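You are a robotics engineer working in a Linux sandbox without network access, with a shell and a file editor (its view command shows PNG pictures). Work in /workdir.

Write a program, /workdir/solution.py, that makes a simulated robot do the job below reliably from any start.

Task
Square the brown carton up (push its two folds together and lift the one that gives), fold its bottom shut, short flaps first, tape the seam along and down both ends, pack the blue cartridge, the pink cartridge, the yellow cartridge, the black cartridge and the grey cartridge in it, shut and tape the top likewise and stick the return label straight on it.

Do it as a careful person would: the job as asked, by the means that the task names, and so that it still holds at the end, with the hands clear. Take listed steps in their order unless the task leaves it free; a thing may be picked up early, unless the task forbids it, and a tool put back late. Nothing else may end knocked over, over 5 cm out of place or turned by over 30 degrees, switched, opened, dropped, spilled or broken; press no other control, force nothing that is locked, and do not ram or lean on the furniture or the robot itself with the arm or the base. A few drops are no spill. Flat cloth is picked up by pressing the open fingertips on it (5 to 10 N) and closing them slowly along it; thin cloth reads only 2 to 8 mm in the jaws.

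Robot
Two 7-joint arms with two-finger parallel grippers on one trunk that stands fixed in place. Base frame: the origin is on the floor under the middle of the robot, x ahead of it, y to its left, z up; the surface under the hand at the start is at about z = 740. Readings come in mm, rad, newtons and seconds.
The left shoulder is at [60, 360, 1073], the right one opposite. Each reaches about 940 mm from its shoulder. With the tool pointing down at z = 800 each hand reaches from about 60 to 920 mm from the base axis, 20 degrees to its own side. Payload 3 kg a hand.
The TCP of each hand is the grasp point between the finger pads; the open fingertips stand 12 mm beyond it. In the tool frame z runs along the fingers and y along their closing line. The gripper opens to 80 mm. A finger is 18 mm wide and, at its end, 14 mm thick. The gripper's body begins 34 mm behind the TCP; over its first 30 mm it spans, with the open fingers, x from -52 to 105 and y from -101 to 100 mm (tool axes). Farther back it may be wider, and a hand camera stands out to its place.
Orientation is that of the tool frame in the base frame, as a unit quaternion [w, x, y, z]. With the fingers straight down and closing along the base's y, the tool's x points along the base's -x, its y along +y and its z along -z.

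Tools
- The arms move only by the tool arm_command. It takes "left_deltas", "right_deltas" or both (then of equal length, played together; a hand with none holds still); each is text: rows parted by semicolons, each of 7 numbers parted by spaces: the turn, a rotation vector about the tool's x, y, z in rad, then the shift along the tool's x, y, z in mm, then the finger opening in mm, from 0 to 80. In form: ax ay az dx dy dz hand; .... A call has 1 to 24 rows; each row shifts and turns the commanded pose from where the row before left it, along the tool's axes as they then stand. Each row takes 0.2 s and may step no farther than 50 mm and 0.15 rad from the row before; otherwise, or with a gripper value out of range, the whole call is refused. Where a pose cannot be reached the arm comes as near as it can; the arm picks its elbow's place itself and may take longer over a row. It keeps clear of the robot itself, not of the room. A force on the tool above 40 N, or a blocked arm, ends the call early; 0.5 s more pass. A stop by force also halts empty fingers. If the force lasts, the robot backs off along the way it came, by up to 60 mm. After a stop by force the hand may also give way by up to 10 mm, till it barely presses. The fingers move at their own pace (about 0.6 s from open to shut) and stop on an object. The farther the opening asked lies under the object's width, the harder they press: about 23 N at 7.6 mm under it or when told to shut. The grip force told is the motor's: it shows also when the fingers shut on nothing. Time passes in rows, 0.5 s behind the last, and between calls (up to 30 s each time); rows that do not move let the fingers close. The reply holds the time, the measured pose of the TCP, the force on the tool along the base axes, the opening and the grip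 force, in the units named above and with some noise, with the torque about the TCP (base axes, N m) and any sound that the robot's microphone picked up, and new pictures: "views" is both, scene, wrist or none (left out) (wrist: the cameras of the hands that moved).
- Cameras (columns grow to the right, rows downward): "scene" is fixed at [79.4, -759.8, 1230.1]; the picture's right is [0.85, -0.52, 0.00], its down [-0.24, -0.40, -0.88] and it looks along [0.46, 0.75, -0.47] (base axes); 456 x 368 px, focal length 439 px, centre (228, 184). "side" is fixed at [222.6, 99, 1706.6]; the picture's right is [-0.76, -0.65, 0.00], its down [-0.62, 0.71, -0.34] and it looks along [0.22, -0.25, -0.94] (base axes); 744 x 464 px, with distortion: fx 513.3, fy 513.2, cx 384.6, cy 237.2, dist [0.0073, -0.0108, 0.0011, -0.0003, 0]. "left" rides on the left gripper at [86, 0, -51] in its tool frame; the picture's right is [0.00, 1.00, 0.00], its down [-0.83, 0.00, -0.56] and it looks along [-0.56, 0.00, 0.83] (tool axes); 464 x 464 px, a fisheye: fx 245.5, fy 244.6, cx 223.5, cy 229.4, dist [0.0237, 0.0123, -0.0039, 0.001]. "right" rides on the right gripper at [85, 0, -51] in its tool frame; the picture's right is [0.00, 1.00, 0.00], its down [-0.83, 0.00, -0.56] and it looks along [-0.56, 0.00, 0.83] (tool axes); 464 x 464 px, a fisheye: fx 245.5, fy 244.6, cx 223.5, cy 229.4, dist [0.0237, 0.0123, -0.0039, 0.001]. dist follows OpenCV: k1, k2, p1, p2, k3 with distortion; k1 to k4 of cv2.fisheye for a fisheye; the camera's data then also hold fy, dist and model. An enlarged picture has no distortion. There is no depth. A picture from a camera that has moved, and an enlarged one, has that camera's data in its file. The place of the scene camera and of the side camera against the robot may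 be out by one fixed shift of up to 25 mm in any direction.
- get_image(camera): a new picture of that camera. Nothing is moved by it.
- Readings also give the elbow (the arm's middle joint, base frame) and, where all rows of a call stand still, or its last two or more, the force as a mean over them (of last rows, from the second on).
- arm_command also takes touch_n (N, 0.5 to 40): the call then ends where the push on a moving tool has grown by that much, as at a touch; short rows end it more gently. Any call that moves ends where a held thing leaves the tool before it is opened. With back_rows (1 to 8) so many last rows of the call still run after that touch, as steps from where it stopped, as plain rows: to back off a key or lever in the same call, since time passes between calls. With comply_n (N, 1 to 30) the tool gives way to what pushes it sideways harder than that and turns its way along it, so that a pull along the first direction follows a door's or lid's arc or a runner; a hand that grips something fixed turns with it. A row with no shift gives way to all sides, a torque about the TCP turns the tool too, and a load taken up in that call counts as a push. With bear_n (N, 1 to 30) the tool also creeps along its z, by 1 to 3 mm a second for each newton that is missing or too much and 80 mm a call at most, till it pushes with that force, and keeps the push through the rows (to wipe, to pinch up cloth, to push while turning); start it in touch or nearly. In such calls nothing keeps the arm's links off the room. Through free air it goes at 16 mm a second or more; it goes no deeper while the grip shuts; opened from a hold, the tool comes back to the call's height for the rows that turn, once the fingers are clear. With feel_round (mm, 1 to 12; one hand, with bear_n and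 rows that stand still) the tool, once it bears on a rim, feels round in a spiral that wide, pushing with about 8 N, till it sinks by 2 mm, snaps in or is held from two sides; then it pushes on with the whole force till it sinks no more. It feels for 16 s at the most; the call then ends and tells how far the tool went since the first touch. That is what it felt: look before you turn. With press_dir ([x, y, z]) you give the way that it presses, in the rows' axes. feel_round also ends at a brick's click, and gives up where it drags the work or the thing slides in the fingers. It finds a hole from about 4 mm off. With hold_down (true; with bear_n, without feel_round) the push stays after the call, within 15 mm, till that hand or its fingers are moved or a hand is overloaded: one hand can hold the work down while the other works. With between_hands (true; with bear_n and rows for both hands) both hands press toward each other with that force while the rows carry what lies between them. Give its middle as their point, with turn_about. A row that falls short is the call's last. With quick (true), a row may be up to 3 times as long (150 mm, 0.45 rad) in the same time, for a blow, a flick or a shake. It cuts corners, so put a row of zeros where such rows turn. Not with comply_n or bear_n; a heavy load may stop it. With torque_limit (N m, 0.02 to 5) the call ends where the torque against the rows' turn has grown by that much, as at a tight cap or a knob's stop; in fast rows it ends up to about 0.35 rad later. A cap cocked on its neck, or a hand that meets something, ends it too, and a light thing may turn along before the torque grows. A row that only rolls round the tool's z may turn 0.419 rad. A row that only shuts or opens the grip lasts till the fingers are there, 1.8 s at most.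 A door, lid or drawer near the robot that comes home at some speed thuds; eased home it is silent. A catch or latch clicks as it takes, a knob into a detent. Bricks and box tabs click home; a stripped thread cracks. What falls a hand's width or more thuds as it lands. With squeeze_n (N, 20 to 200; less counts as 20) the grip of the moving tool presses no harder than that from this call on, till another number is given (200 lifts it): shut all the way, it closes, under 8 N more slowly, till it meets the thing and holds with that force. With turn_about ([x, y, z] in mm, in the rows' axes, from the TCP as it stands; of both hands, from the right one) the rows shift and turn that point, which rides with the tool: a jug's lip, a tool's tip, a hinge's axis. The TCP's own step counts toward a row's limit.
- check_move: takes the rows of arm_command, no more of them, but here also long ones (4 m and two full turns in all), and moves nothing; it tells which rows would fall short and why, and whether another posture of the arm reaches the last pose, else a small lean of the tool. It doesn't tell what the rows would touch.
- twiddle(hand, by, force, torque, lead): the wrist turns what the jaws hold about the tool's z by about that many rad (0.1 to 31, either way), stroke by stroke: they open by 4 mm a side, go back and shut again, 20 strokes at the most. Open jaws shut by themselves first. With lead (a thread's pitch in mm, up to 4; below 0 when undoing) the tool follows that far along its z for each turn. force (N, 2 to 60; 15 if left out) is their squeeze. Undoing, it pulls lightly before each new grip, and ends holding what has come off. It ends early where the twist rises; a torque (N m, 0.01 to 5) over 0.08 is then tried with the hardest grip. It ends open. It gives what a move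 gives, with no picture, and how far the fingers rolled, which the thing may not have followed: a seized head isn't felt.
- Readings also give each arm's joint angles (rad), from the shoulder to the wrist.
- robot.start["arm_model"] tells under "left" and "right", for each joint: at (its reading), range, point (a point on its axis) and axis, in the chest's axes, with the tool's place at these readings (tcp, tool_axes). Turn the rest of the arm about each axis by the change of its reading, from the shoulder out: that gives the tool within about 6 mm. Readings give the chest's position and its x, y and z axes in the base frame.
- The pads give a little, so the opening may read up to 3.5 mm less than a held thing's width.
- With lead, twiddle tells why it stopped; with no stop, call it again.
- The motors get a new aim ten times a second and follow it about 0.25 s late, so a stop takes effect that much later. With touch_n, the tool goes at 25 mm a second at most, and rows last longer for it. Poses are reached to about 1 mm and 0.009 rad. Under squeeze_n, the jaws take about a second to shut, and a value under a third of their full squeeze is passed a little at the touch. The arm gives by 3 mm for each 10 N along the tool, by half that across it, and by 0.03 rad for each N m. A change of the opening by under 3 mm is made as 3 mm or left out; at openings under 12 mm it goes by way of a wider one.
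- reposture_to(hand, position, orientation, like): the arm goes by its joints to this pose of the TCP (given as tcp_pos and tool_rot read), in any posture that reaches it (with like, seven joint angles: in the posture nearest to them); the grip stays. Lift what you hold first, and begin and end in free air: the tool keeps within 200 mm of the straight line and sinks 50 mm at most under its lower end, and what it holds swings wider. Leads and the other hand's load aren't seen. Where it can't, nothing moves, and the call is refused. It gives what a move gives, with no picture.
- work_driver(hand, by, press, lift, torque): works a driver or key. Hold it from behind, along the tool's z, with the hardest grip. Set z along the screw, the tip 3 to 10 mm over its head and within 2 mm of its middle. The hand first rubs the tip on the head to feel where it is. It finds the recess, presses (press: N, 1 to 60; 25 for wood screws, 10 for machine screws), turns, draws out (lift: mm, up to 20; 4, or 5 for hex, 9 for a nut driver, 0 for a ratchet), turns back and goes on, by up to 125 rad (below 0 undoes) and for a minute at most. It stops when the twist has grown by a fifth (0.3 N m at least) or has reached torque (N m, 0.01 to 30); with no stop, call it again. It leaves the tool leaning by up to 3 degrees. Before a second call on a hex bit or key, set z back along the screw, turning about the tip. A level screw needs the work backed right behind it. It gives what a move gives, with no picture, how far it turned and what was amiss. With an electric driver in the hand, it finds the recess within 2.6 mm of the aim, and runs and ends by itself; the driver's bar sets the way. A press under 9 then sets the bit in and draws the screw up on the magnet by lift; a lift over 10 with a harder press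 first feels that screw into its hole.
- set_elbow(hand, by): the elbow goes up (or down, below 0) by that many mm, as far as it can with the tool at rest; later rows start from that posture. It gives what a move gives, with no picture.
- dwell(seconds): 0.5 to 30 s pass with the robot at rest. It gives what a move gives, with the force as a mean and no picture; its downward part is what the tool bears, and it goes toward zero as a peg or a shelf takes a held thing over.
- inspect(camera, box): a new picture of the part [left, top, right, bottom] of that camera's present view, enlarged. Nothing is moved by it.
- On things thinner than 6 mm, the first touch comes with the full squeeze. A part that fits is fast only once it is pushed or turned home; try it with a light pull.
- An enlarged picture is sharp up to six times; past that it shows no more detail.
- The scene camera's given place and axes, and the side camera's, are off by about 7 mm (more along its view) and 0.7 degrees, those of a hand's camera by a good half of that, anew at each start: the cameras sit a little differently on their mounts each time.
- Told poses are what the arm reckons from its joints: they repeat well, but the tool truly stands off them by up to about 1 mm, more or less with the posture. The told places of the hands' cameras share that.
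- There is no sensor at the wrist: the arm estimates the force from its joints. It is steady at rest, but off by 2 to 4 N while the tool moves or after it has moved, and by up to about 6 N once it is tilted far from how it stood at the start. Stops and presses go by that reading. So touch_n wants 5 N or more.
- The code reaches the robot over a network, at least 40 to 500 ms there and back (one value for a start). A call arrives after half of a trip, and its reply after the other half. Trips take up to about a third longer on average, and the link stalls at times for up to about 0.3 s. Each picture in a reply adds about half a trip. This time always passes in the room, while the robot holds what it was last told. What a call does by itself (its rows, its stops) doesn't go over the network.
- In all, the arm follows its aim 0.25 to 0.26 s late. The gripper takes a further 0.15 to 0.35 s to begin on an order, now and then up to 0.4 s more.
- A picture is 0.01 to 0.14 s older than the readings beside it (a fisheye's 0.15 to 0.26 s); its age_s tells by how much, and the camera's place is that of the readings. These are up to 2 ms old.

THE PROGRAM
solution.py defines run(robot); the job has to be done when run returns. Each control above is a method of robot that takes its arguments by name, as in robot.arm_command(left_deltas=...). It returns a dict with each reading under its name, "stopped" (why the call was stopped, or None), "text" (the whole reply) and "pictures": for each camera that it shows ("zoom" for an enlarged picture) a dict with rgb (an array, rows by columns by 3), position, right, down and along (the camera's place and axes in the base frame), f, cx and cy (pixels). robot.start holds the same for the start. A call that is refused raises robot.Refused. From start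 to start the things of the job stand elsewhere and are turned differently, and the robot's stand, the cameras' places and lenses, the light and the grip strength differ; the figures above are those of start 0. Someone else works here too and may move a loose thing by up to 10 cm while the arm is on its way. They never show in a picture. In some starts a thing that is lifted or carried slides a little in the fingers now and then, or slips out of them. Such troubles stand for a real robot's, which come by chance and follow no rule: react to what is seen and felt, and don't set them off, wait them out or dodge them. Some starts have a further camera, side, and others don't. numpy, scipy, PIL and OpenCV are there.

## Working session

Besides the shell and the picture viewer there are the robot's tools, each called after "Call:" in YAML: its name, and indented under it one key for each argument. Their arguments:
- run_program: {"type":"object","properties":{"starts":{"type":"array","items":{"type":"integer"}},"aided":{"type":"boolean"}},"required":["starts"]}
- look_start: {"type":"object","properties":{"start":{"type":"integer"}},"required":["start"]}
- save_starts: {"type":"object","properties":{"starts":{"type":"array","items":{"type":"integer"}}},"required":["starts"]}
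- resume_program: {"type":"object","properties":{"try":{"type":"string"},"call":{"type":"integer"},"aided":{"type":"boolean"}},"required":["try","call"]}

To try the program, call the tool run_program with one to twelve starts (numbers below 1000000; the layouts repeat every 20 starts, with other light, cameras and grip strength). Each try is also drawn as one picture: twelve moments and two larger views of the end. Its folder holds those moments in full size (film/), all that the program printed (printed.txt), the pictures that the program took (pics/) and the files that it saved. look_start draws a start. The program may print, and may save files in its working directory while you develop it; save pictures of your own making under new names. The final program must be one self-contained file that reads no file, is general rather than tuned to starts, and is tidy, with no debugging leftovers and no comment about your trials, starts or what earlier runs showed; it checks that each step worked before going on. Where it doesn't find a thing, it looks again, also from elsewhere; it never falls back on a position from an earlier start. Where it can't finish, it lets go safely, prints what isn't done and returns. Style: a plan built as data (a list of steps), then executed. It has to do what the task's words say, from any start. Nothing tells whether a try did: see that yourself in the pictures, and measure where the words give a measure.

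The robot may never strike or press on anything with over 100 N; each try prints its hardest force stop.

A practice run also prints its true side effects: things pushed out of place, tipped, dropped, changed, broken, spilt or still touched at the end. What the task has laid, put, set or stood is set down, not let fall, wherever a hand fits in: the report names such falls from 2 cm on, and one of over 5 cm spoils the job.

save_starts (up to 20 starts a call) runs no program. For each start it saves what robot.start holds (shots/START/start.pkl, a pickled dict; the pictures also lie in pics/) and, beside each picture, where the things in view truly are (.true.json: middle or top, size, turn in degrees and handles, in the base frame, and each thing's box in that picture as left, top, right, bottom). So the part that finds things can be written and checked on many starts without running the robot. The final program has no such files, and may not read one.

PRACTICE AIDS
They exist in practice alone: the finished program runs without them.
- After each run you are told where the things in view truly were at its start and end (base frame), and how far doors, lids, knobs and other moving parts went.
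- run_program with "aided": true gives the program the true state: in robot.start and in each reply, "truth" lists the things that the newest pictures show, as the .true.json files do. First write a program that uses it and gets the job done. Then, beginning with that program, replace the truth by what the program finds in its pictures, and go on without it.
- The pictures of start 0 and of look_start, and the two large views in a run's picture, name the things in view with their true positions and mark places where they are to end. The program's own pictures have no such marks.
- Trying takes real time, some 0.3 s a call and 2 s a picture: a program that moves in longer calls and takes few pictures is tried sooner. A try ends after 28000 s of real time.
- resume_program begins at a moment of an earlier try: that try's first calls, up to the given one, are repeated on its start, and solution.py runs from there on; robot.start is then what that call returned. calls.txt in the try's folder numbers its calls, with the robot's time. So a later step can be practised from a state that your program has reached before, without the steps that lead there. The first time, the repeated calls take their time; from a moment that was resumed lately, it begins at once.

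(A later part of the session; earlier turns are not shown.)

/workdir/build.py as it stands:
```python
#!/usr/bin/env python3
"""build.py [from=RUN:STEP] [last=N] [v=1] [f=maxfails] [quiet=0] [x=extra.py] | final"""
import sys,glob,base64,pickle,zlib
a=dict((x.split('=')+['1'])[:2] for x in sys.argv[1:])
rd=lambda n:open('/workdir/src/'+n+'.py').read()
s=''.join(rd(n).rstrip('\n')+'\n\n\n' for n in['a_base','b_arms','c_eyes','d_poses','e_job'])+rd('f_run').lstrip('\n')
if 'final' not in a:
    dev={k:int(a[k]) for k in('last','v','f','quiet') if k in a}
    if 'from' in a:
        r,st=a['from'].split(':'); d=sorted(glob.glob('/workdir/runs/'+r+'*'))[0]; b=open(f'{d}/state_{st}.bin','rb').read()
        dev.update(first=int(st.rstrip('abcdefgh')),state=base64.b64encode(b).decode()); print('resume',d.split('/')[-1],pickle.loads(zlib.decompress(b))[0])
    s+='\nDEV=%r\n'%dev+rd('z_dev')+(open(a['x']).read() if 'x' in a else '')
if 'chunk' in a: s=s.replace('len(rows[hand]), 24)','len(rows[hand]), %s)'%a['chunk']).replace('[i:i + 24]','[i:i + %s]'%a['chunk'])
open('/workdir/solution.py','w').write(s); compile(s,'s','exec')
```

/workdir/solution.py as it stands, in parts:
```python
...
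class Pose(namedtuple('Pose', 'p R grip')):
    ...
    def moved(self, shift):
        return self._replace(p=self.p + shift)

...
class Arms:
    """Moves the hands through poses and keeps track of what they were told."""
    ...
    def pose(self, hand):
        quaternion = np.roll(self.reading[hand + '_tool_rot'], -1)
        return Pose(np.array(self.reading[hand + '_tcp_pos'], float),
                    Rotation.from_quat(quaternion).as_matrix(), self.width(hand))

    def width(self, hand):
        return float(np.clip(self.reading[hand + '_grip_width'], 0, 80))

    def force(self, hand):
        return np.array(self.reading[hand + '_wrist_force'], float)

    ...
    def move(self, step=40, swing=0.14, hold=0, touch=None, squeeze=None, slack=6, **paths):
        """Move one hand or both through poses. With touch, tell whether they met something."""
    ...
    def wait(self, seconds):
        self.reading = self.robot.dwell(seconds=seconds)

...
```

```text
truly, parts that move: brown carton left top flap turns from 90 (shut) to 0 (open) degrees: 0 at the start, 0 to 146.5 on the way, 89.9 at the end; brown carton front top flap turns from 90 (shut) to 0 (open) degrees: 0 at the start, -146.1 to 90.3 on the way, 90 at the end; brown carton left wall turns from 90 (shut) to 0 (open) degrees: 2 at the start, 2 to 135 on the way, 88 at the end; brown carton back top flap turns from 90 (shut) to 0 (open) degrees: 0 at the start, -134.6 to 90.3 on the way, 90.2 at the end; brown carton back wall turns from 90 (shut) to 0 (open) degrees: 178 at the start, 45 to 178 on the way, 92 at the end; brown carton left bottom flap turns from 90 (shut) to 0 (open) degrees: 0 at the start, 0 to 147.3 on the way, 89.7 at the end; brown carton front bottom flap turns from 90 (shut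) to 0 (open) degrees: 0 at the start, 0 to 90.4 on the way, 90 at the end; brown carton right wall turns from 90 (shut) to 0 (open) degrees: 2 at the start, 2 to 135 on the way, 88 at the end
Could not pack the pink cartridge: stopped in row 4 (left hand): the held thing left the tool; the commanded pose is now the measured one
Could not put the tape gun back after the top: stopped (right hand): the held thing left the tool; the commanded pose is now the measured one
The carton is packed, taped and labelled.

start 111: the program ran to its end; ended at 1508 s after 605 calls; force stops 0; side effects: none; picture: runs/124_start111/film.png
truly, at the start (base frame, mm): brown carton middle [449.0, -223.0, 742.0], turned -69.0 degrees; blue cartridge middle [376.0, -25.0, 764.0], turned -85.0 degrees; brown carton inside top [408.0, -239.0, 818.0], turned -69.0 degrees; pink cartridge middle [432.0, -22.0, 764.0], turned -90.0 degrees; yellow cartridge middle [488.0, -20.0, 764.0], turned -86.0 degrees; black cartridge middle [544.0, -17.0, 764.0], turned -84.0 degrees; grey cartridge middle [599.0, -15.0, 764.0], turned -89.0 degrees; return label middle [458.0, 146.0, 815.0], turned -95.0 degrees; label feeder middle [491.0, 143.0, 777.0], turned -95.0 degrees; brown carton back top flap middle [587.0, -330.0, 751.0], turned to 0.0 degrees (shut 90.0, open 0.0); brown carton back wall middle [504.0, -362.0, 751.0], turned to 178.0 degrees (shut 90.0, open 0.0); brown carton right top flap middle [596.0, -364.0, 744.0], turned to -0.0 degrees (shut 90.0, open 0.0); brown carton right wall middle [517.0, -395.0, 744.0], turned to 2.0 degrees (shut 90.0, open 0.0); brown carton front top flap middle [532.0, -190.0, 742.0], turned to 0.0 degrees (shut 90.0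, open 0.0); brown carton left top flap middle [516.0, -159.0, 748.0], turned to 0.0 degrees (shut 90.0, open 0.0); brown carton back bottom flap middle [421.0, -395.0, 751.0], turned to 0.0 degrees (shut 90.0, open 0.0)
truly, at the end (base frame, mm): brown carton middle [507.0, -348.0, 792.0], turned -112.0 degrees; blue cartridge middle [383.0, -293.0, 766.0], turned 67.0 degrees; brown carton inside top [436.0, -319.0, 748.0], turned -112.0 degrees; pink cartridge middle [491.0, -346.0, 767.0], turned 67.0 degrees; yellow cartridge middle [468.0, -337.0, 765.0], turned 67.0 degrees; black cartridge middle [445.0, -329.0, 765.0], turned 67.0 degrees; grey cartridge middle [427.0, -310.0, 766.0], turned 68.0 degrees; return label middle [396.0, -299.0, 845.0], turned 158.0 degrees; green tape gun middle [503.0, -625.0, 769.0], turned -3.0 degrees; brown carton right top flap middle [406.0, -389.0, 839.0], turned to 90.0 degrees (shut 90.0, open 0.0); brown carton right wall middle [393.0, -424.0, 792.0], turned to 88.6 degrees (shut 90.0, open 0.0); green two-by-four brick middle [601.0, 550.0, 752.0], turned 91.0 degrees; label feeder middle [491.0, 143.0, 777.0], turned -95.0 degrees; blue two-by-two brick middle [661.0, 533.0, 752.0], turned -92.0 degrees; brown carton front top flap middle [472.0, -334.0, 843.0], turned to 89.9 degrees (shut 90.0, open 0.0); brown carton back top flap middle [399.0, -308.0, 843.0], turned to 90.3 degrees (shut 90.0, open 0.0)
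truly, parts that move: brown carton back top flap turns from 90 (shut) to 0 (open) degrees: 0 at the start, -138 to 90.3 on the way, 90.3 at the end; brown carton back wall turns from 90 (shut) to 0 (open) degrees: 178 at the start, 45 to 178 on the way, 91.4 at the end; brown carton right top flap turns from 90 (shut) to 0 (open) degrees: -0 at the start, -0 to 150.1 on the way, 90 at the end; brown carton right wall turns from 90 (shut) to 0 (open) degrees: 2 at the start, 2 to 135 on the way, 88.6 at the end; brown carton front top flap turns from 90 (shut) to 0 (open) degrees: 0 at the start, -143.6 to 90.3 on the way, 89.9 at the end; brown carton left top flap turns from 90 (shut) to 0 (open) degrees: 0 at the start, 0 to 145.7 on the way, 90 at the end; brown carton back bottom flap turns from 90 (shut) to 0 (open) degrees: 0 at the start, -2.1 to 90.3 on the way, 90 at the end; brown carton left wall turns from 90 (shut) to 0 (open) degrees: 2 at the start, 2 to 97.3 on the way, 88.6 at the end
The carton is packed, taped and labelled.

start 115: the program ran to its end; ended at 1511 s after 641 calls; force stops 0; side effects: none; picture: runs/124_start115/film.png
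truly, at the start (base frame, mm): brown carton middle [461.0, -229.0, 742.0], turned -107.0 degrees; blue cartridge middle [343.0, -17.0, 764.0], turned -88.0 degrees; brown carton inside top [419.0, -216.0, 818.0], turned -107.0 degrees; pink cartridge middle [399.0, -17.0, 764.0], turned -93.0 degrees; yellow cartridge middle [455.0, -17.0, 764.0], turned -89.0 degrees; black cartridge middle [511.0, -17.0, 764.0], turned -87.0 degrees; grey cartridge middle [567.0, -17.0, 764.0], turned -92.0 degrees; return label middle [408.0, 129.0, 815.0], turned -82.0 degrees; label feeder middle [441.0, 134.0, 777.0], turned -82.0 degrees; brown carton back top flap middle [502.0, -398.0, 751.0], turned to 0.0 degrees (shut 90.0, open 0.0); brown carton front top flap middle [546.0, -255.0, 742.0], turned to 0.0 degrees (shut 90.0, open 0.0); brown carton left top flap middle [553.0, -220.0, 748.0], turned to 0.0 degrees (shut 90.0, open 0.0); brown carton back wall middle [417.0, -372.0, 751.0], turned to 178.0 degrees (shut 90.0, open 0.0); carton leaflet middle [809.0, -299.0, 873.0], turned -105.0 degrees; brown carton left wall middle [472.0, -195.0, 748.0], turned to 2.0 degrees (shut 90.0, open 0.0); cartridge tray middle [455.0, -17.0, 747.0], turned -90.0 degrees
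truly, at the end (base frame, mm): brown carton middle [508.0, -340.0, 792.0], turned -112.0 degrees; blue cartridge middle [381.0, -296.0, 767.0], turned 68.0 degrees; brown carton inside top [437.0, -311.0, 748.0], turned -112.0 degrees; pink cartridge middle [497.0, -328.0, 766.0], turned 68.0 degrees; yellow cartridge middle [470.0, -330.0, 765.0], turned 68.0 degrees; black cartridge middle [448.0, -322.0, 765.0], turned 68.0 degrees; grey cartridge middle [426.0, -310.0, 767.0], turned 68.0 degrees; return label middle [397.0, -292.0, 845.0], turned 158.0 degrees; green tape gun middle [454.0, -634.0, 769.0], turned -13.0 degrees; brown carton right top flap middle [407.0, -382.0, 839.0], turned to 90.0 degrees (shut 90.0, open 0.0); green two-by-four brick middle [551.0, 550.0, 752.0], turned 91.0 degrees; brown carton right wall middle [394.0, -418.0, 792.0], turned to 87.7 degrees (shut 90.0, open 0.0); blue two-by-two brick middle [611.0, 533.0, 752.0], turned -92.0 degrees; label feeder middle [441.0, 134.0, 777.0], turned -82.0 degrees; brown carton front top flap middle [472.0, -326.0, 843.0], turned to 90.1 degrees (shut 90.0, open 0.0); black two-by-four building plate middle [682.0, 519.0, 745.0], turned -89.0 degrees
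truly, parts that move: brown carton back top flap turns from 90 (shut) to 0 (open) degrees: 0 at the start, -134.9 to 90.3 on the way, 90.2 at the end; brown carton front top flap turns from 90 (shut) to 0 (open) degrees: 0 at the start, -144.5 to 90.3 on the way, 90.1 at the end; brown carton left top flap turns from 90 (shut) to 0 (open) degrees: 0 at the start, 0 to 146.7 on the way, 89.9 at the end; brown carton back wall turns from 90 (shut) to 0 (open) degrees: 178 at the start, 45.1 to 178 on the way, 92.3 at the end; brown carton left wall turns from 90 (shut) to 0 (open) degrees: 2 at the start, 2 to 134.9 on the way, 87.7 at the end; brown carton back bottom flap turns from 90 (shut) to 0 (open) degrees: 0 at the start, -2 to 90.3 on the way, 90 at the end; brown carton front bottom flap turns from 90 (shut) to 0 (open) degrees: 0 at the start, 0 to 90.3 on the way, 90 at the end; brown carton left bottom flap turns from 90 (shut) to 0 (open) degrees: 0 at the start, 0 to 148.4 on the way, 89.7 at the end
Could not take the tape gun for the top: stopped in row 5 (right hand): the held thing left the tool; the commanded pose is now the measured one
The carton is packed, taped and labelled.

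start 109: the program ran to its end; ended at 1321 s after 602 calls; force stops 0; side effects: none; picture: runs/124_start109/film.png
truly, at the start (base frame, mm): brown carton middle [512.0, -173.0, 742.0], turned -76.0 degrees; blue cartridge middle [439.0, 30.0, 764.0], turned -87.0 degrees; brown carton inside top [468.0, -183.0, 818.0], turned -76.0 degrees; pink cartridge middle [495.0, 31.0, 764.0], turned -92.0 degrees; yellow cartridge middle [551.0, 32.0, 764.0], turned -88.0 degrees; black cartridge middle [607.0, 34.0, 764.0], turned -86.0 degrees; grey cartridge middle [663.0, 35.0, 764.0], turned -91.0 degrees; return label middle [482.0, 180.0, 815.0], turned -81.0 degrees; label feeder middle [515.0, 185.0, 777.0], turned -81.0 degrees; brown carton back wall middle [547.0, -318.0, 751.0], turned to 178.0 degrees (shut 90.0, open 0.0); brown carton right wall middle [555.0, -353.0, 744.0], turned to 2.0 degrees (shut 90.0, open 0.0); brown carton back top flap middle [633.0, -297.0, 751.0], turned to 0.0 degrees (shut 90.0, open 0.0); brown carton right top flap middle [638.0, -332.0, 744.0], turned to -0.0 degrees (shut 90.0, open 0.0); brown carton back bottom flap middle [461.0, -339.0, 751.0], turned to 0.0 degrees (shut 90.0, open 0.0); brown carton right bottom flap middle [473.0, -373.0, 744.0], turned to -0.0 degrees (shut 90.0, open 0.0); cartridge tray middle [551.0, 32.0, 747.0], turned -89.0 degrees
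truly, at the end (base frame, mm): brown carton middle [509.0, -289.0, 792.0], turned -109.0 degrees; blue cartridge middle [382.0, -245.0, 765.0], turned -108.0 degrees; brown carton inside top [436.0, -264.0, 748.0], turned -109.0 degrees; pink cartridge middle [496.0, -282.0, 767.0], turned -109.0 degrees; yellow cartridge middle [470.0, -285.0, 766.0], turned -109.0 degrees; black cartridge middle [450.0, -267.0, 765.0], turned -108.0 degrees; grey cartridge middle [424.0, -270.0, 766.0], turned -109.0 degrees; return label middle [398.0, -244.0, 845.0], turned 161.0 degrees; label feeder middle [514.0, 185.0, 777.0], turned -81.0 degrees; green tape gun middle [569.0, -565.0, 769.0], turned 6.0 degrees; brown carton right top flap middle [411.0, -335.0, 839.0], turned to 89.9 degrees (shut 90.0, open 0.0); brown carton right wall middle [399.0, -371.0, 792.0], turned to 88.5 degrees (shut 90.0, open 0.0); green two-by-four brick middle [601.0, 600.0, 752.0], turned 91.0 degrees; blue two-by-two brick middle [661.0, 583.0, 752.0], turned -92.0 degrees
truly, parts that move: brown carton back wall turns from 90 (shut) to 0 (open) degrees: 178 at the start, 45 to 178 on the way, 91.5 at the end; brown carton right wall turns from 90 (shut) to 0 (open) degrees: 2 at the start, 2 to 135 on the way, 88.5 at the end; brown carton back top flap turns from 90 (shut) to 0 (open) degrees: 0 at the start, -146.5 to 90.4 on the way, 90.2 at the end; brown carton right top flap turns from 90 (shut) to 0 (open) degrees: -0 at the start, -0 to 142.8 on the way, 89.9 at the end; brown carton back bottom flap turns from 90 (shut) to 0 (open) degrees: 0 at the start, -2.1 to 90.3 on the way, 90 at the end; brown carton right bottom flap turns from 90 (shut) to 0 (open) degrees: -0 at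 the start, -0 to 147.5 on the way, 89.7 at the end; brown carton front top flap turns from 90 (shut) to 0 (open) degrees: 0 at the start, -136 to 90.3 on the way, 90.1 at the end; brown carton left wall turns from 90 (shut) to 0 (open) degrees: 2 at the start, 2 to 135 on the way, 88.5 at the end
Could not lay the label on the carton: stopped in row 3 (left hand): the held thing left the tool; the commanded pose is now the measured one
The carton is packed, taped and labelled.

start 133: the program ran to its end; ended at 1512 s after 619 calls; force stops 0; side effects: none; picture: runs/124_start133/film.png
truly, at the start (base frame, mm): brown carton middle [446.0, -76.0, 742.0], turned -75.0 degrees; blue cartridge middle [353.0, 142.0, 764.0], turned -93.0 degrees; brown carton inside top [403.0, -88.0, 818.0], turned -75.0 degrees; pink cartridge middle [409.0, 138.0, 764.0], turned -98.0 degrees; yellow cartridge middle [465.0, 133.0, 764.0], turned -94.0 degrees; black cartridge middle [521.0, 129.0, 764.0], turned -92.0 degrees; grey cartridge middle [576.0, 124.0, 764.0], turned -97.0 degrees; return label middle [417.0, 283.0, 815.0], turned -84.0 degrees; brown carton back top flap middle [571.0, -197.0, 751.0], turned to 0.0 degrees (shut 90.0, open 0.0); label feeder middle [450.0, 287.0, 777.0], turned -84.0 degrees; brown carton back wall middle [485.0, -220.0, 751.0], turned to 178.0 degrees (shut 90.0, open 0.0); brown carton front top flap middle [531.0, -52.0, 742.0], turned to 0.0 degrees (shut 90.0, open 0.0); carton leaflet middle [811.0, -105.0, 873.0], turned -105.0 degrees; brown carton left top flap middle [518.0, -19.0, 748.0], turned to 0.0 degrees (shut 90.0, open 0.0); brown carton left wall middle [436.0, -42.0, 748.0], turned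 to 2.0 degrees (shut 90.0, open 0.0); brown carton back bottom flap middle [400.0, -244.0, 751.0], turned to 0.0 degrees (shut 90.0, open 0.0)
truly, at the end (base frame, mm): brown carton middle [510.0, -187.0, 792.0], turned -103.0 degrees; blue cartridge middle [380.0, -158.0, 765.0], turned -103.0 degrees; brown carton inside top [435.0, -170.0, 748.0], turned -103.0 degrees; pink cartridge middle [497.0, -182.0, 767.0], turned -103.0 degrees; yellow cartridge middle [472.0, -180.0, 767.0], turned -103.0 degrees; black cartridge middle [449.0, -173.0, 767.0], turned -103.0 degrees; grey cartridge middle [424.0, -167.0, 767.0], turned -105.0 degrees; return label middle [395.0, -156.0, 845.0], turned 167.0 degrees; label feeder middle [449.0, 287.0, 777.0], turned -84.0 degrees; green tape gun middle [442.0, -484.0, 769.0], turned -22.0 degrees; cartridge tray middle [465.0, 133.0, 747.0], turned -95.0 degrees
truly, parts that move: brown carton back top flap turns from 90 (shut) to 0 (open) degrees: 0 at the start, -137.6 to 90.3 on the way, 90.3 at the end; brown carton back wall turns from 90 (shut) to 0 (open) degrees: 178 at the start, 45 to 178 on the way, 92.4 at the end; brown carton front top flap turns from 90 (shut) to 0 (open) degrees: 0 at the start, -143.3 to 90.3 on the way, 90.1 at the end; brown carton left top flap turns from 90 (shut) to 0 (open) degrees: 0 at the start, 0 to 146.1 on the way, 90 at the end; brown carton left wall turns from 90 (shut) to 0 (open) degrees: 2 at the start, 2 to 95 on the way, 87.6 at the end; brown carton back bottom flap turns from 90 (shut) to 0 (open) degrees: 0 at the start, -2 to 90.3 on the way, 90 at the end; brown carton left bottom flap turns from 90 (shut) to 0 (open) degrees: 0 at the start, 0 to 146.3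 on the way, 89.7 at the end; brown carton front bottom flap turns from 90 (shut) to 0 (open) degrees: 0 at the start, 0 to 90.3 on the way, 90 at the end
Could not pack the pink cartridge: the fingers met something on their way down
The carton is packed, taped and labelled.

start 138: the program ran to its end; ended at 1586 s after 658 calls; force stops 0; side effects: none; picture: runs/124_start138/film.png
truly, at the start (base frame, mm): brown carton middle [514.0, -165.0, 742.0], turned -112.0 degrees; blue cartridge middle [570.0, 42.0, 764.0], turned 90.0 degrees; brown carton inside top [473.0, -149.0, 818.0], turned -112.0 degrees; pink cartridge middle [514.0, 44.0, 764.0], turned 85.0 degrees; yellow cartridge middle [458.0, 46.0, 764.0], turned 89.0 degrees; black cartridge middle [402.0, 48.0, 764.0], turned 91.0 degrees; grey cartridge middle [346.0, 51.0, 764.0], turned 86.0 degrees; return label middle [513.0, 210.0, 815.0], turned -74.0 degrees; label feeder middle [545.0, 219.0, 777.0], turned -74.0 degrees; brown carton left top flap middle [606.0, -163.0, 748.0], turned to 0.0 degrees (shut 90.0, open 0.0); brown carton front top flap middle [597.0, -197.0, 742.0], turned to 0.0 degrees (shut 90.0, open 0.0); brown carton left wall middle [527.0, -132.0, 748.0], turned to 2.0 degrees (shut 90.0, open 0.0); brown carton back top flap middle [542.0, -337.0, 751.0], turned to 0.0 degrees (shut 90.0, open 0.0); cartridge tray middle [458.0, 46.0, 747.0], turned 88.0 degrees; carton leaflet middle [842.0, -234.0, 873.0], turned -103.0 degrees; brown carton left bottom flap middle [448.0, -101.0, 748.0], turned to 0.0 degrees (shut 90.0, open 0.0)
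truly, at the end (base frame, mm): brown carton middle [508.0, -279.0, 792.0], turned -109.0 degrees; blue cartridge middle [382.0, -234.0, 767.0], turned 72.0 degrees; pink cartridge middle [493.0, -278.0, 765.0], turned 71.0 degrees; yellow cartridge middle [469.0, -271.0, 765.0], turned 71.0 degrees; black cartridge middle [449.0, -257.0, 767.0], turned 71.0 degrees; grey cartridge middle [416.0, -251.0, 759.0], turned -107.0 degrees; return label middle [396.0, -237.0, 845.0], turned 162.0 degrees; label feeder middle [545.0, 219.0, 777.0], turned -74.0 degrees; green tape gun middle [499.0, -514.0, 769.0], turned -6.0 degrees; brown carton right top flap middle [410.0, -327.0, 838.0], turned to 91.3 degrees (shut 90.0, open 0.0); brown carton right wall middle [399.0, -363.0, 792.0], turned to 87.7 degrees (shut 90.0, open 0.0); green two-by-four brick middle [601.0, 650.0, 752.0], turned 91.0 degrees; blue two-by-two brick middle [661.0, 633.0, 752.0], turned -92.0 degrees
truly, parts that move: brown carton left top flap turns from 90 (shut) to 0 (open) degrees: 0 at the start, 0 to 145.4 on the way, 89.9 at the end; brown carton front top flap turns from 90 (shut) to 0 (open) degrees: 0 at the start, -150.9 to 90.3 on the way, 90 at the end; brown carton left wall turns from 90 (shut) to 0 (open) degrees: 2 at the start, 2 to 96.9 on the way, 87.7 at the end; brown carton back top flap turns from 90 (shut) to 0 (open) degrees: 0 at the start, -132.1 to 90.4 on the way, 90.3 at the end; brown carton left bottom flap turns from 90 (shut) to 0 (open) degrees: 0 at the start, 0 to 144.9 on the way, 89.7 at the end; brown carton back wall turns from 90 (shut) to 0 (open) degrees: 178 at the start, 45.1 to 178 on the way, 92.3 at the end; brown carton back bottom flap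 turns from 90 (shut) to 0 (open) degrees: 0 at the start, -2 to 90.3 on the way, 90 at the end; brown carton front bottom flap turns from 90 (shut) to 0 (open) degrees: 0 at the start, -0.2 to 90.4 on the way, 90 at the end
Could not pack the grey cartridge: stopped in row 5 (left hand): the held thing left the tool; the commanded pose is now the measured one
Could not take the tape gun for the top: stopped in row 4 (right hand): the held thing left the tool; the commanded pose is now the measured one
The carton is packed, taped and labelled.

start 57: the program ran to its end; ended at 1405 s after 607 calls; force stops 0; side effects: none; picture: runs/124_start57/film.png
truly, at the start (base frame, mm): brown carton middle [551.0, -167.0, 742.0], turned -103.0 degrees; blue cartridge middle [482.0, 30.0, 764.0], turned -83.0 degrees; brown carton inside top [508.0, -157.0, 818.0], turned -103.0 degrees; pink cartridge middle [537.0, 35.0, 764.0], turned -88.0 degrees; yellow cartridge middle [593.0, 40.0, 764.0], turned -84.0 degrees; black cartridge middle [649.0, 45.0, 764.0], turned -82.0 degrees; grey cartridge middle [705.0, 50.0, 764.0], turned -87.0 degrees; return label middle [532.0, 188.0, 815.0], turned -90.0 degrees; label feeder middle [565.0, 188.0, 777.0], turned -90.0 degrees; cartridge tray middle [593.0, 40.0, 747.0], turned -85.0 degrees; brown carton left wall middle [559.0, -133.0, 748.0], turned to 2.0 degrees (shut 90.0, open 0.0); brown carton left top flap middle [642.0, -153.0, 748.0], turned to 0.0 degrees (shut 90.0, open 0.0); brown carton back wall middle [516.0, -313.0, 751.0], turned to 178.0 degrees (shut 90.0, open 0.0); brown carton front top flap middle [638.0, -188.0, 742.0], turned to 0.0 degrees (shut 90.0, open 0.0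); brown carton left bottom flap middle [477.0, -114.0, 748.0], turned to 0.0 degrees (shut 90.0, open 0.0); brown carton front bottom flap middle [465.0, -147.0, 742.0], turned to 0.0 degrees (shut 90.0, open 0.0)
truly, at the end (base frame, mm): brown carton middle [555.0, -285.0, 792.0], turned -108.0 degrees; blue cartridge middle [425.0, -252.0, 767.0], turned 72.0 degrees; brown carton inside top [482.0, -262.0, 748.0], turned -108.0 degrees; pink cartridge middle [540.0, -285.0, 765.0], turned 72.0 degrees; yellow cartridge middle [516.0, -278.0, 765.0], turned 72.0 degrees; black cartridge middle [492.0, -273.0, 765.0], turned 71.0 degrees; grey cartridge middle [468.0, -265.0, 765.0], turned 72.0 degrees; return label middle [442.0, -246.0, 845.0], turned 162.0 degrees; green tape gun middle [527.0, -563.0, 769.0], turned -3.0 degrees; label feeder middle [565.0, 188.0, 777.0], turned -90.0 degrees; brown carton right top flap middle [457.0, -335.0, 839.0], turned to 89.9 degrees (shut 90.0, open 0.0); brown carton right wall middle [447.0, -372.0, 792.0], turned to 87.5 degrees (shut 90.0, open 0.0); green two-by-four brick middle [651.0, 600.0, 752.0], turned 91.0 degrees; blue two-by-two brick middle [711.0, 583.0, 752.0], turned -92.0 degrees
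truly, parts that move: brown carton left wall turns from 90 (shut) to 0 (open) degrees: 2 at the start, 2 to 135 on the way, 87.5 at the end; brown carton left top flap turns from 90 (shut) to 0 (open) degrees: 0 at the start, 0 to 147 on the way, 89.9 at the end; brown carton back wall turns from 90 (shut) to 0 (open) degrees: 178 at the start, 45 to 178 on the way, 92.5 at the end; brown carton front top flap turns from 90 (shut) to 0 (open) degrees: 0 at the start, -136.8 to 90.3 on the way, 90.1 at the end; brown carton left bottom flap turns from 90 (shut) to 0 (open) degrees: 0 at the start, 0 to 147 on the way, 89.7 at the end; brown carton front bottom flap turns from 90 (shut) to 0 (open) degrees: 0 at the start, 0 to 90.3 on the way, 90 at the end; brown carton back top flap turns from 90 (shut) to 0 (open) degrees: 0 at the start, -142.8 to 90.3 on the way, 90.2 at the end; brown carton back bottom flap turns from 90 (shut) to 0 (open) degrees: 0 at the start, -2 to 90.3 on the way, 90 at the end
The carton is packed, taped and labelled.
```

```bash
cd /workdir && cp solution.py old/final_124.py && awk '{if(p&&$1>205&&$1<300)printf "%s:%s:%.1f  ", $1, substr($4,1,3), $2-p; p=$2}' runs/124_start108/calls.txt; echo; ls runs/124_start108/pics | grep png | tr '\n' ' '; echo; tail -62 runs/124_start109/calls.txt | awk '{if(p)printf "%s:%s:%.1f  ", $1, substr($4,1,3), $2-p; p=$2}'; echo; sed -n 95,143p src/d_poses.py; grep -n "^GUN_\|^ON_\|^OVERT\|^ROLLER" src/*.py
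```

```text
206:arm:1.4  207:arm:1.3  208:arm:5.6  209:arm:2.0  210:arm:5.9  211:arm:1.4  212:arm:2.0  213:arm:3.0  214:arm:5.6  215:arm:1.8  216:arm:5.6  217:arm:1.4  218:arm:1.6  219:arm:2.5  220:rep:1.8  221:arm:1.7  222:rep:2.4  223:rep:2.1  224:get:0.2  225:arm:5.9  226:arm:2.3  227:arm:1.6  228:arm:1.8  229:arm:2.0  230:rep:1.1  231:rep:3.2  232:rep:2.4  233:arm:1.8  234:get:0.3  235:arm:2.3  236:get:0.2  237:rep:3.8  238:arm:0.9  239:get:0.3  240:arm:2.8  241:get:0.2  242:arm:2.8  243:get:0.3  244:rep:5.0  245:arm:2.6  246:arm:3.2  247:arm:2.3  248:rep:2.0  249:rep:2.4  250:arm:1.6  251:get:0.3  252:arm:2.3  253:get:0.3  254:rep:3.7  255:arm:1.0  256:get:0.3  257:arm:2.7  258:get:0.3  259:arm:2.7  260:get:0.3  261:rep:4.8  262:arm:2.6  263:arm:3.2  264:arm:2.3  265:rep:2.0  266:rep:2.4  267:arm:1.6  268:get:0.3  269:arm:2.3  270:get:0.3  271:rep:3.7  272:arm:1.0  273:get:0.3  274:arm:2.6  275:get:0.3  276:arm:2.8  277:get:0.3  278:rep:4.9  279:arm:2.6  280:arm:3.3  281:arm:2.4  282:rep:2.0  283:rep:3.2  284:rep:2.2  285:arm:1.4  286:get:0.2  287:get:0.4  288:rep:4.1  289:rep:2.2  290:arm:2.6  291:arm:2.2  292:arm:2.9  293:arm:1.7  294:arm:1.6  295:rep:3.6  296:rep:2.6  297:arm:1.4  298:get:0.3  299:get:0.5  
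000_left.png 000_right.png 000_scene.png 000_side.png 006_left.png 007_right.png 012_left.png 013_right.png 018_left.png 019_right.png 024_left.png 025_right.png 029_right.png 031_right.png 035_right.png 037_right.png 040_right.png 045_left.png 046_right.png 062_left.png 063_right.png 081_left.png 082_right.png 108_left.png 109_right.png 121_left.png 122_right.png 140_left.png 141_right.png 153_left.png 154_right.png 167_left.png 168_right.png 181_left.png 182_right.png 194_left.png 195_right.png 200_right.png 209_right.png 216_right.png 234_right.png 263_right.png 274_right.png 276_right.png 279_right.png 281_right.png 283_right.png 292_right.png 294_right.png 297_right.png 299_right.png 301_right.png 310_right.png 312_right.png 315_right.png 317_right.png 319_right.png 329_left.png 330_right.png 341_left.png 342_right.png 347_left.png 348_right.png 363_left.png 364_right.png 375_left.png 376_right.png 381_right.png 383_right.png 385_right.png 406_left.png 407_right.png 411_right.png 413_right.png 415_right.png 437_left.png 438_right.png 442_right.png 445_right.png 447_right.png 469_left.png 470_right.png 474_right.png 476_right.png 478_right.png 500_left.png 501_right.png 505_right.png 507_right.png 509_right.png 531_left.png 532_right.png 544_left.png 545_right.png 557_left.png 558_right.png 562_right.png 564_right.png 567_right.png 570_right.png 572_right.png 580_right.png 582_right.png 585_right.png 587_right.png 589_right.png 597_right.png 599_right.png 603_right.png 605_right.png 607_right.png 615_right.png 617_right.png 620_right.png 622_right.png 624_right.png 
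539:rep:1.9  540:arm:1.0  541:get:0.1  542:get:0.2  543:arm:2.2  544:rep:2.5  545:arm:1.5  546:rep:3.5  547:arm:1.3  548:get:0.1  549:arm:2.0  550:rep:2.2  551:arm:2.4  552:arm:1.6  553:arm:1.6  554:arm:0.9  555:arm:1.8  556:arm:4.6  557:arm:1.4  558:rep:5.7  559:arm:1.0  560:arm:1.6  561:arm:5.4  562:arm:1.0  563:rep:2.1  564:arm:1.6  565:arm:2.6  566:arm:2.0  567:arm:4.5  568:arm:1.6  569:arm:0.8  570:arm:5.4  571:arm:1.4  572:arm:2.0  573:arm:2.2  574:rep:5.3  575:rep:2.7  576:rep:2.5  577:rep:2.6  578:arm:1.8  579:get:0.1  580:get:0.2  581:rep:4.0  582:rep:3.1  583:arm:1.0  584:get:0.1  585:arm:1.9  586:rep:3.4  587:arm:2.4  588:arm:1.6  589:arm:5.4  590:arm:2.8  591:arm:1.6  592:arm:5.4  593:arm:2.9  594:arm:2.2  595:rep:3.2  596:arm:1.5  597:get:0.2  598:arm:1.8  599:rep:2.5  
def rolling(box, height, gap, pitch, roll):
    """Both hands against the end walls, pitched down from level and rolled about the carton's length."""
    poses = {}
    for hand, side in SIDE.items():
        out = side * box.u
        R = turn(box.u, roll) @ leaning(out, 90 - pitch, out * sin(pitch) - Z * cos(pitch))
        poses[hand] = tips_on(box.at(side * (LENGTH / 2 + CARD + gap), 0, height), R, 60, out)
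    return poses


def holding_down(box, rim, angle):
    """The left fingertips on the nearer long flap, clear of the seam."""
    spot = box.at(0, 22 * sin(angle) - CARD * cos(angle) - WIDTH / 2, rim + 22 * cos(angle) + CARD * sin(angle))
    return tips_on(spot, leaning(-box.w, 55, Z), 70, Z)


ROLLER = np.array([223.0, -32.0, 29.0])     # in the gun's frame: from the handle's middle, on the table
END = LENGTH / 2 + CARD + 12                # along the carton, where the roller's middle is as it touches an end wall
GUN_OUTLINE = (120, 25, 52), (-61, 0, 10), (223, -32, 12)      # circles round its roll, its butt and its roller
GUN_GRASP = Pose(np.array([54.0, 0.0, 30.0]), axes(-Z, -X), 0)


def gun_lying(place, grasp, lift=0):
    """The right hand on the gun that lies on the table."""
    return Gun(*place, HANDLE_HEIGHT + lift).holding(grasp)


def gun_raising(place, grasp, aloft, yaw):
    """The way on which the lying gun is lifted and swung till it hangs head down, where its weight can't turn it."""
    way = [gun_lying(place, grasp, lift) for lift in (30, 170)]
    for share in np.linspace(0, 1, 6)[1:]:
        turned = place.shifted(yaw=wrap(yaw - place.yaw) * share)
        R = turn(turned.w, 90 * share) @ gun_lying(turned, grasp).R
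        way.append(Pose(way[1].p + (aloft - way[1].p) * [share, share, np.sqrt(share)], R, 0))
    return way


def on_butt(place, a, height, lean):
    """The right hand near the butt of a gun that points along a place, leaning toward its head."""
    return Pose(place.at(a, 0, TABLE + height), leaning(place.u, lean, -place.u), 0)


def tipping_gun(home):
    """The way on which a gun that hangs by its butt is swung past upright and laid down on its other side."""
    back = home.shifted(yaw=180)
    arc = [on_butt(back, 305 * cos(angle) - 255, 30 * cos(angle) + 292 * sin(angle), 15 + angle * 0.4)
           for angle in sweep(78, 2, 8)]
    return [on_butt(back, -190, 310, -10), on_butt(back, -190, 310, 46), *arc]

src/c_eyes.py:353:GUN_HUB, GUN_AXLE, GUN_ROLL = round_hub(36.3, 54), round_hub(36.3, 4), round_hub(51, 5, 53)
src/c_eyes.py:354:GUN_HANDLE = np.array([(a, side * b, HANDLE_HEIGHT + up * z) for a in (-65, 63) for side in (-1, 1) for up in (-1, 1)
src/c_eyes.py:356:GUN_BOSS = solid([43, -9, 3], 20 * X, 18 * Y, 12 * Z)
src/c_eyes.py:357:GUN_PLATE = np.array([(47, 39, 0), (151, 39, 0), (232, -35, 0), (226, -45, 0), (47, -14, 0)])
src/c_eyes.py:358:ON_PLATE, OVERTURNED, ON_HEAD = (HANDLE_HEIGHT, 0, 0), (23, 4, -180), (163, -49, -90)     # height, slope and roll
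src/c_eyes.py:359:GUN_RESTS = ON_HEAD, ON_PLATE, OVERTURNED, (36, 21, -90), (19, 7, 90)
src/d_poses.py:111:ROLLER = np.array([223.0, -32.0, 29.0])     # in the gun's frame: from the handle's middle, on the table
src/d_poses.py:113:GUN_OUTLINE = (120, 25, 52), (-61, 0, 10), (223, -32, 12)      # circles round its roll, its butt and its roller
src/d_poses.py:114:GUN_GRASP = Pose(np.array([54.0, 0.0, 30.0]), axes(-Z, -X), 0)
```

View /workdir/runs/124_start108/film.png

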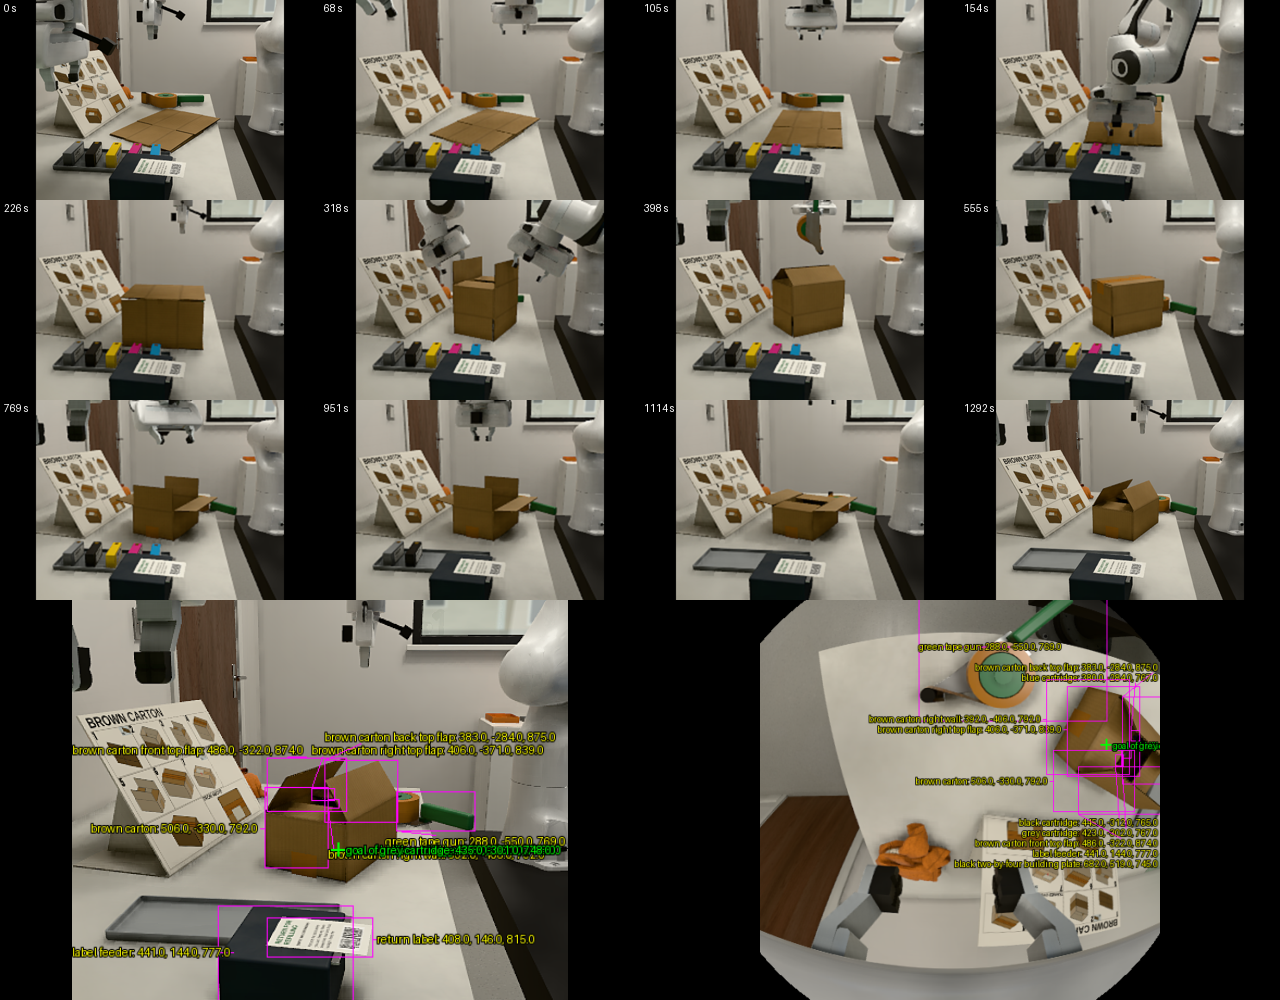

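```bash
cd /workdir && cat > xg.py <<'E'


def run(robot):
    np.set_printoptions(precision=1, suppress=True, linewidth=200)
    class R:
        start = dict(robot.start); Refused = robot.Refused
        def __getattr__(self, n): return getattr(robot, n)
    arms = Arms(R())
    def show(n, pic=False):
        P = arms.pose('right')
        print(n, P.p, np.int32(P.R.T * 100).tolist(), arms.force('right'), arms.width('right'), arms.reading['right_joint angles'], (arms.reading.get('stopped') or '')[:150])
        if pic: print([x for x in robot.get_image(camera='right').get('truth', []) if 'gun' in x['name']])
    show('start', True)
    z = arms.aim['right'].R[:, 2]
    arms.move(right=arms.aim['right'].moved(90 * z), step=5, touch=8); show('down', True)
    arms.wait(1); show('rest')
E
./build.py final && cat xg.py >> solution.py
```

```text
(no output)
```

Call:
resume_program:
  try: "124_start108"
  call: 245
  aided: true

```text
start 108: the program ran to its end; ended at 583 s after 4 calls; force stops 0; side effects: return gun is still touched; picture: runs/125_start108/film.png
truly, at the start (base frame, mm): brown carton middle [465.0, -238.0, 742.0], turned -118.0 degrees; blue cartridge middle [440.0, -8.0, 764.0], turned -87.0 degrees; brown carton inside top [426.0, -217.0, 818.0], turned -118.0 degrees; pink cartridge middle [496.0, -7.0, 764.0], turned -92.0 degrees; yellow cartridge middle [552.0, -6.0, 764.0], turned -88.0 degrees; black cartridge middle [608.0, -4.0, 764.0], turned -86.0 degrees; grey cartridge middle [664.0, -3.0, 764.0], turned -91.0 degrees; return label middle [408.0, 146.0, 815.0], turned -94.0 degrees; label feeder middle [441.0, 144.0, 777.0], turned -94.0 degrees; cartridge tray middle [552.0, -6.0, 747.0], turned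 -89.0 degrees; brown carton left top flap middle [557.0, -247.0, 748.0], turned to 0.0 degrees (shut 90.0, open 0.0); brown carton left wall middle [482.0, -207.0, 748.0], turned to 2.0 degrees (shut 90.0, open 0.0); brown carton front top flap middle [544.0, -279.0, 742.0], turned to 0.0 degrees (shut 90.0, open 0.0); brown carton back wall middle [395.0, -370.0, 751.0], turned to 178.0 degrees (shut 90.0, open 0.0); brown carton back top flap middle [473.0, -412.0, 751.0], turned to 0.0 degrees (shut 90.0, open 0.0); brown carton left bottom flap middle [407.0, -167.0, 748.0], turned to 0.0 degrees (shut 90.0, open 0.0)
truly, at the end (base frame, mm): brown carton middle [391.0, -268.0, 866.0], turned -141.0 degrees; blue cartridge middle [440.0, -8.0, 764.0], turned -87.0 degrees; brown carton inside top [439.0, -327.0, 911.0], turned -141.0 degrees; pink cartridge middle [496.0, -7.0, 764.0], turned -92.0 degrees; yellow cartridge middle [552.0, -6.0, 764.0], turned -88.0 degrees; black cartridge middle [608.0, -4.0, 764.0], turned -86.0 degrees; grey cartridge middle [664.0, -3.0, 764.0], turned -91.0 degrees; return label middle [408.0, 146.0, 815.0], turned -94.0 degrees; green tape gun middle [288.0, -550.0, 769.0], turned -44.0 degrees; brown carton right top flap middle [351.0, -400.0, 782.0], turned to -0.0 degrees (shut 90.0, open 0.0); brown carton right wall middle [351.0, -400.0, 866.0], turned to 88.3 degrees (shut 90.0, open 0.0); brown carton back top flap middle [485.0, -389.0, 778.0], turned to 0.4 degrees (shut 90.0, open 0.0); brown carton back wall middle [485.0, -389.0, 866.0], turned to 91.7 degrees (shut 90.0, open 0.0); brown carton back bottom flap middle [461.0, -360.0, 917.0], turned to 90.0 degrees (shut 90.0, open 0.0); brown carton front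 top flap middle [391.0, -268.0, 778.0], turned to 0.4 degrees (shut 90.0, open 0.0); brown carton front bottom flap middle [415.0, -297.0, 917.0], turned to 90.3 degrees (shut 90.0, open 0.0)
truly, parts that move: brown carton left top flap turns from 90 (shut) to 0 (open) degrees: 0 at the start, 0 to 0 on the way, 0 at the end; brown carton left wall turns from 90 (shut) to 0 (open) degrees: 2 at the start, 2 to 134.5 on the way, 88.3 at the end; brown carton front top flap turns from 90 (shut) to 0 (open) degrees: 0 at the start, -0.6 to 1.3 on the way, 0.4 at the end; brown carton back wall turns from 90 (shut) to 0 (open) degrees: 178 at the start, 45.5 to 178 on the way, 91.7 at the end; brown carton back top flap turns from 90 (shut) to 0 (open) degrees: 0 at the start, 0 to 0.5 on the way, 0.4 at the end; brown carton left bottom flap turns from 90 (shut) to 0 (open) degrees: 0 at the start, 0 to 145.8 on the way, 90 at the end; brown carton front bottom flap turns from 90 (shut) to 0 (open) degrees: 0 at the start, 0 to 90.3 on the way, 90.3 at the end; brown carton back bottom flap turns from 90 (shut) to 0 (open) degrees: 0 at the start, -2 to 90.3 on the way, 90 at the end
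start [ 283.7 -570.2  851.7] [[-62, 60, 48], [69, 71, 0], [-34, 33, -87]] [ 0.3 -0.2  2. ] 44.9 [-0.696, 0.028, -0.059, 2.669, 0.01, 0.955, 0.003] 
[{'name': 'green tape gun', 'centre': [289.0, -550.0, 769.0], 'size': [307.0, 125.0, 58.0], 'yaw': -44.0, 'tilt': 0, 'foot_top_z': [740.0, 798.0], 'handles': [[209.0, -497.0, 769.0]]}]
down [ 266.9 -553.3  808.8] [[-62, 60, 48], [69, 71, 0], [-34, 34, -87]] [-0.2 -0.9  2.7] 44.9 [-0.691, 0.117, -0.061, 2.735, 0.024, 0.799, -0.007] stopped in row 13 (right hand): the force on the tool changed by as much as was asked; the commanded pose now lies on the row's line, as far along as 
[{'name': 'green tape gun', 'centre': [288.0, -550.0, 769.0], 'size': [307.0, 125.0, 58.0], 'yaw': -44.0, 'tilt': 0, 'foot_top_z': [740.0, 798.0], 'handles': [[209.0, -497.0, 769.0]]}]
rest [ 267.  -553.4  808.9] [[-62, 60, 48], [69, 71, 0], [-34, 33, -87]] [-0.1 -0.9  2.6] 44.9 [-0.691, 0.117, -0.061, 2.735, 0.023, 0.798, -0.005]
```

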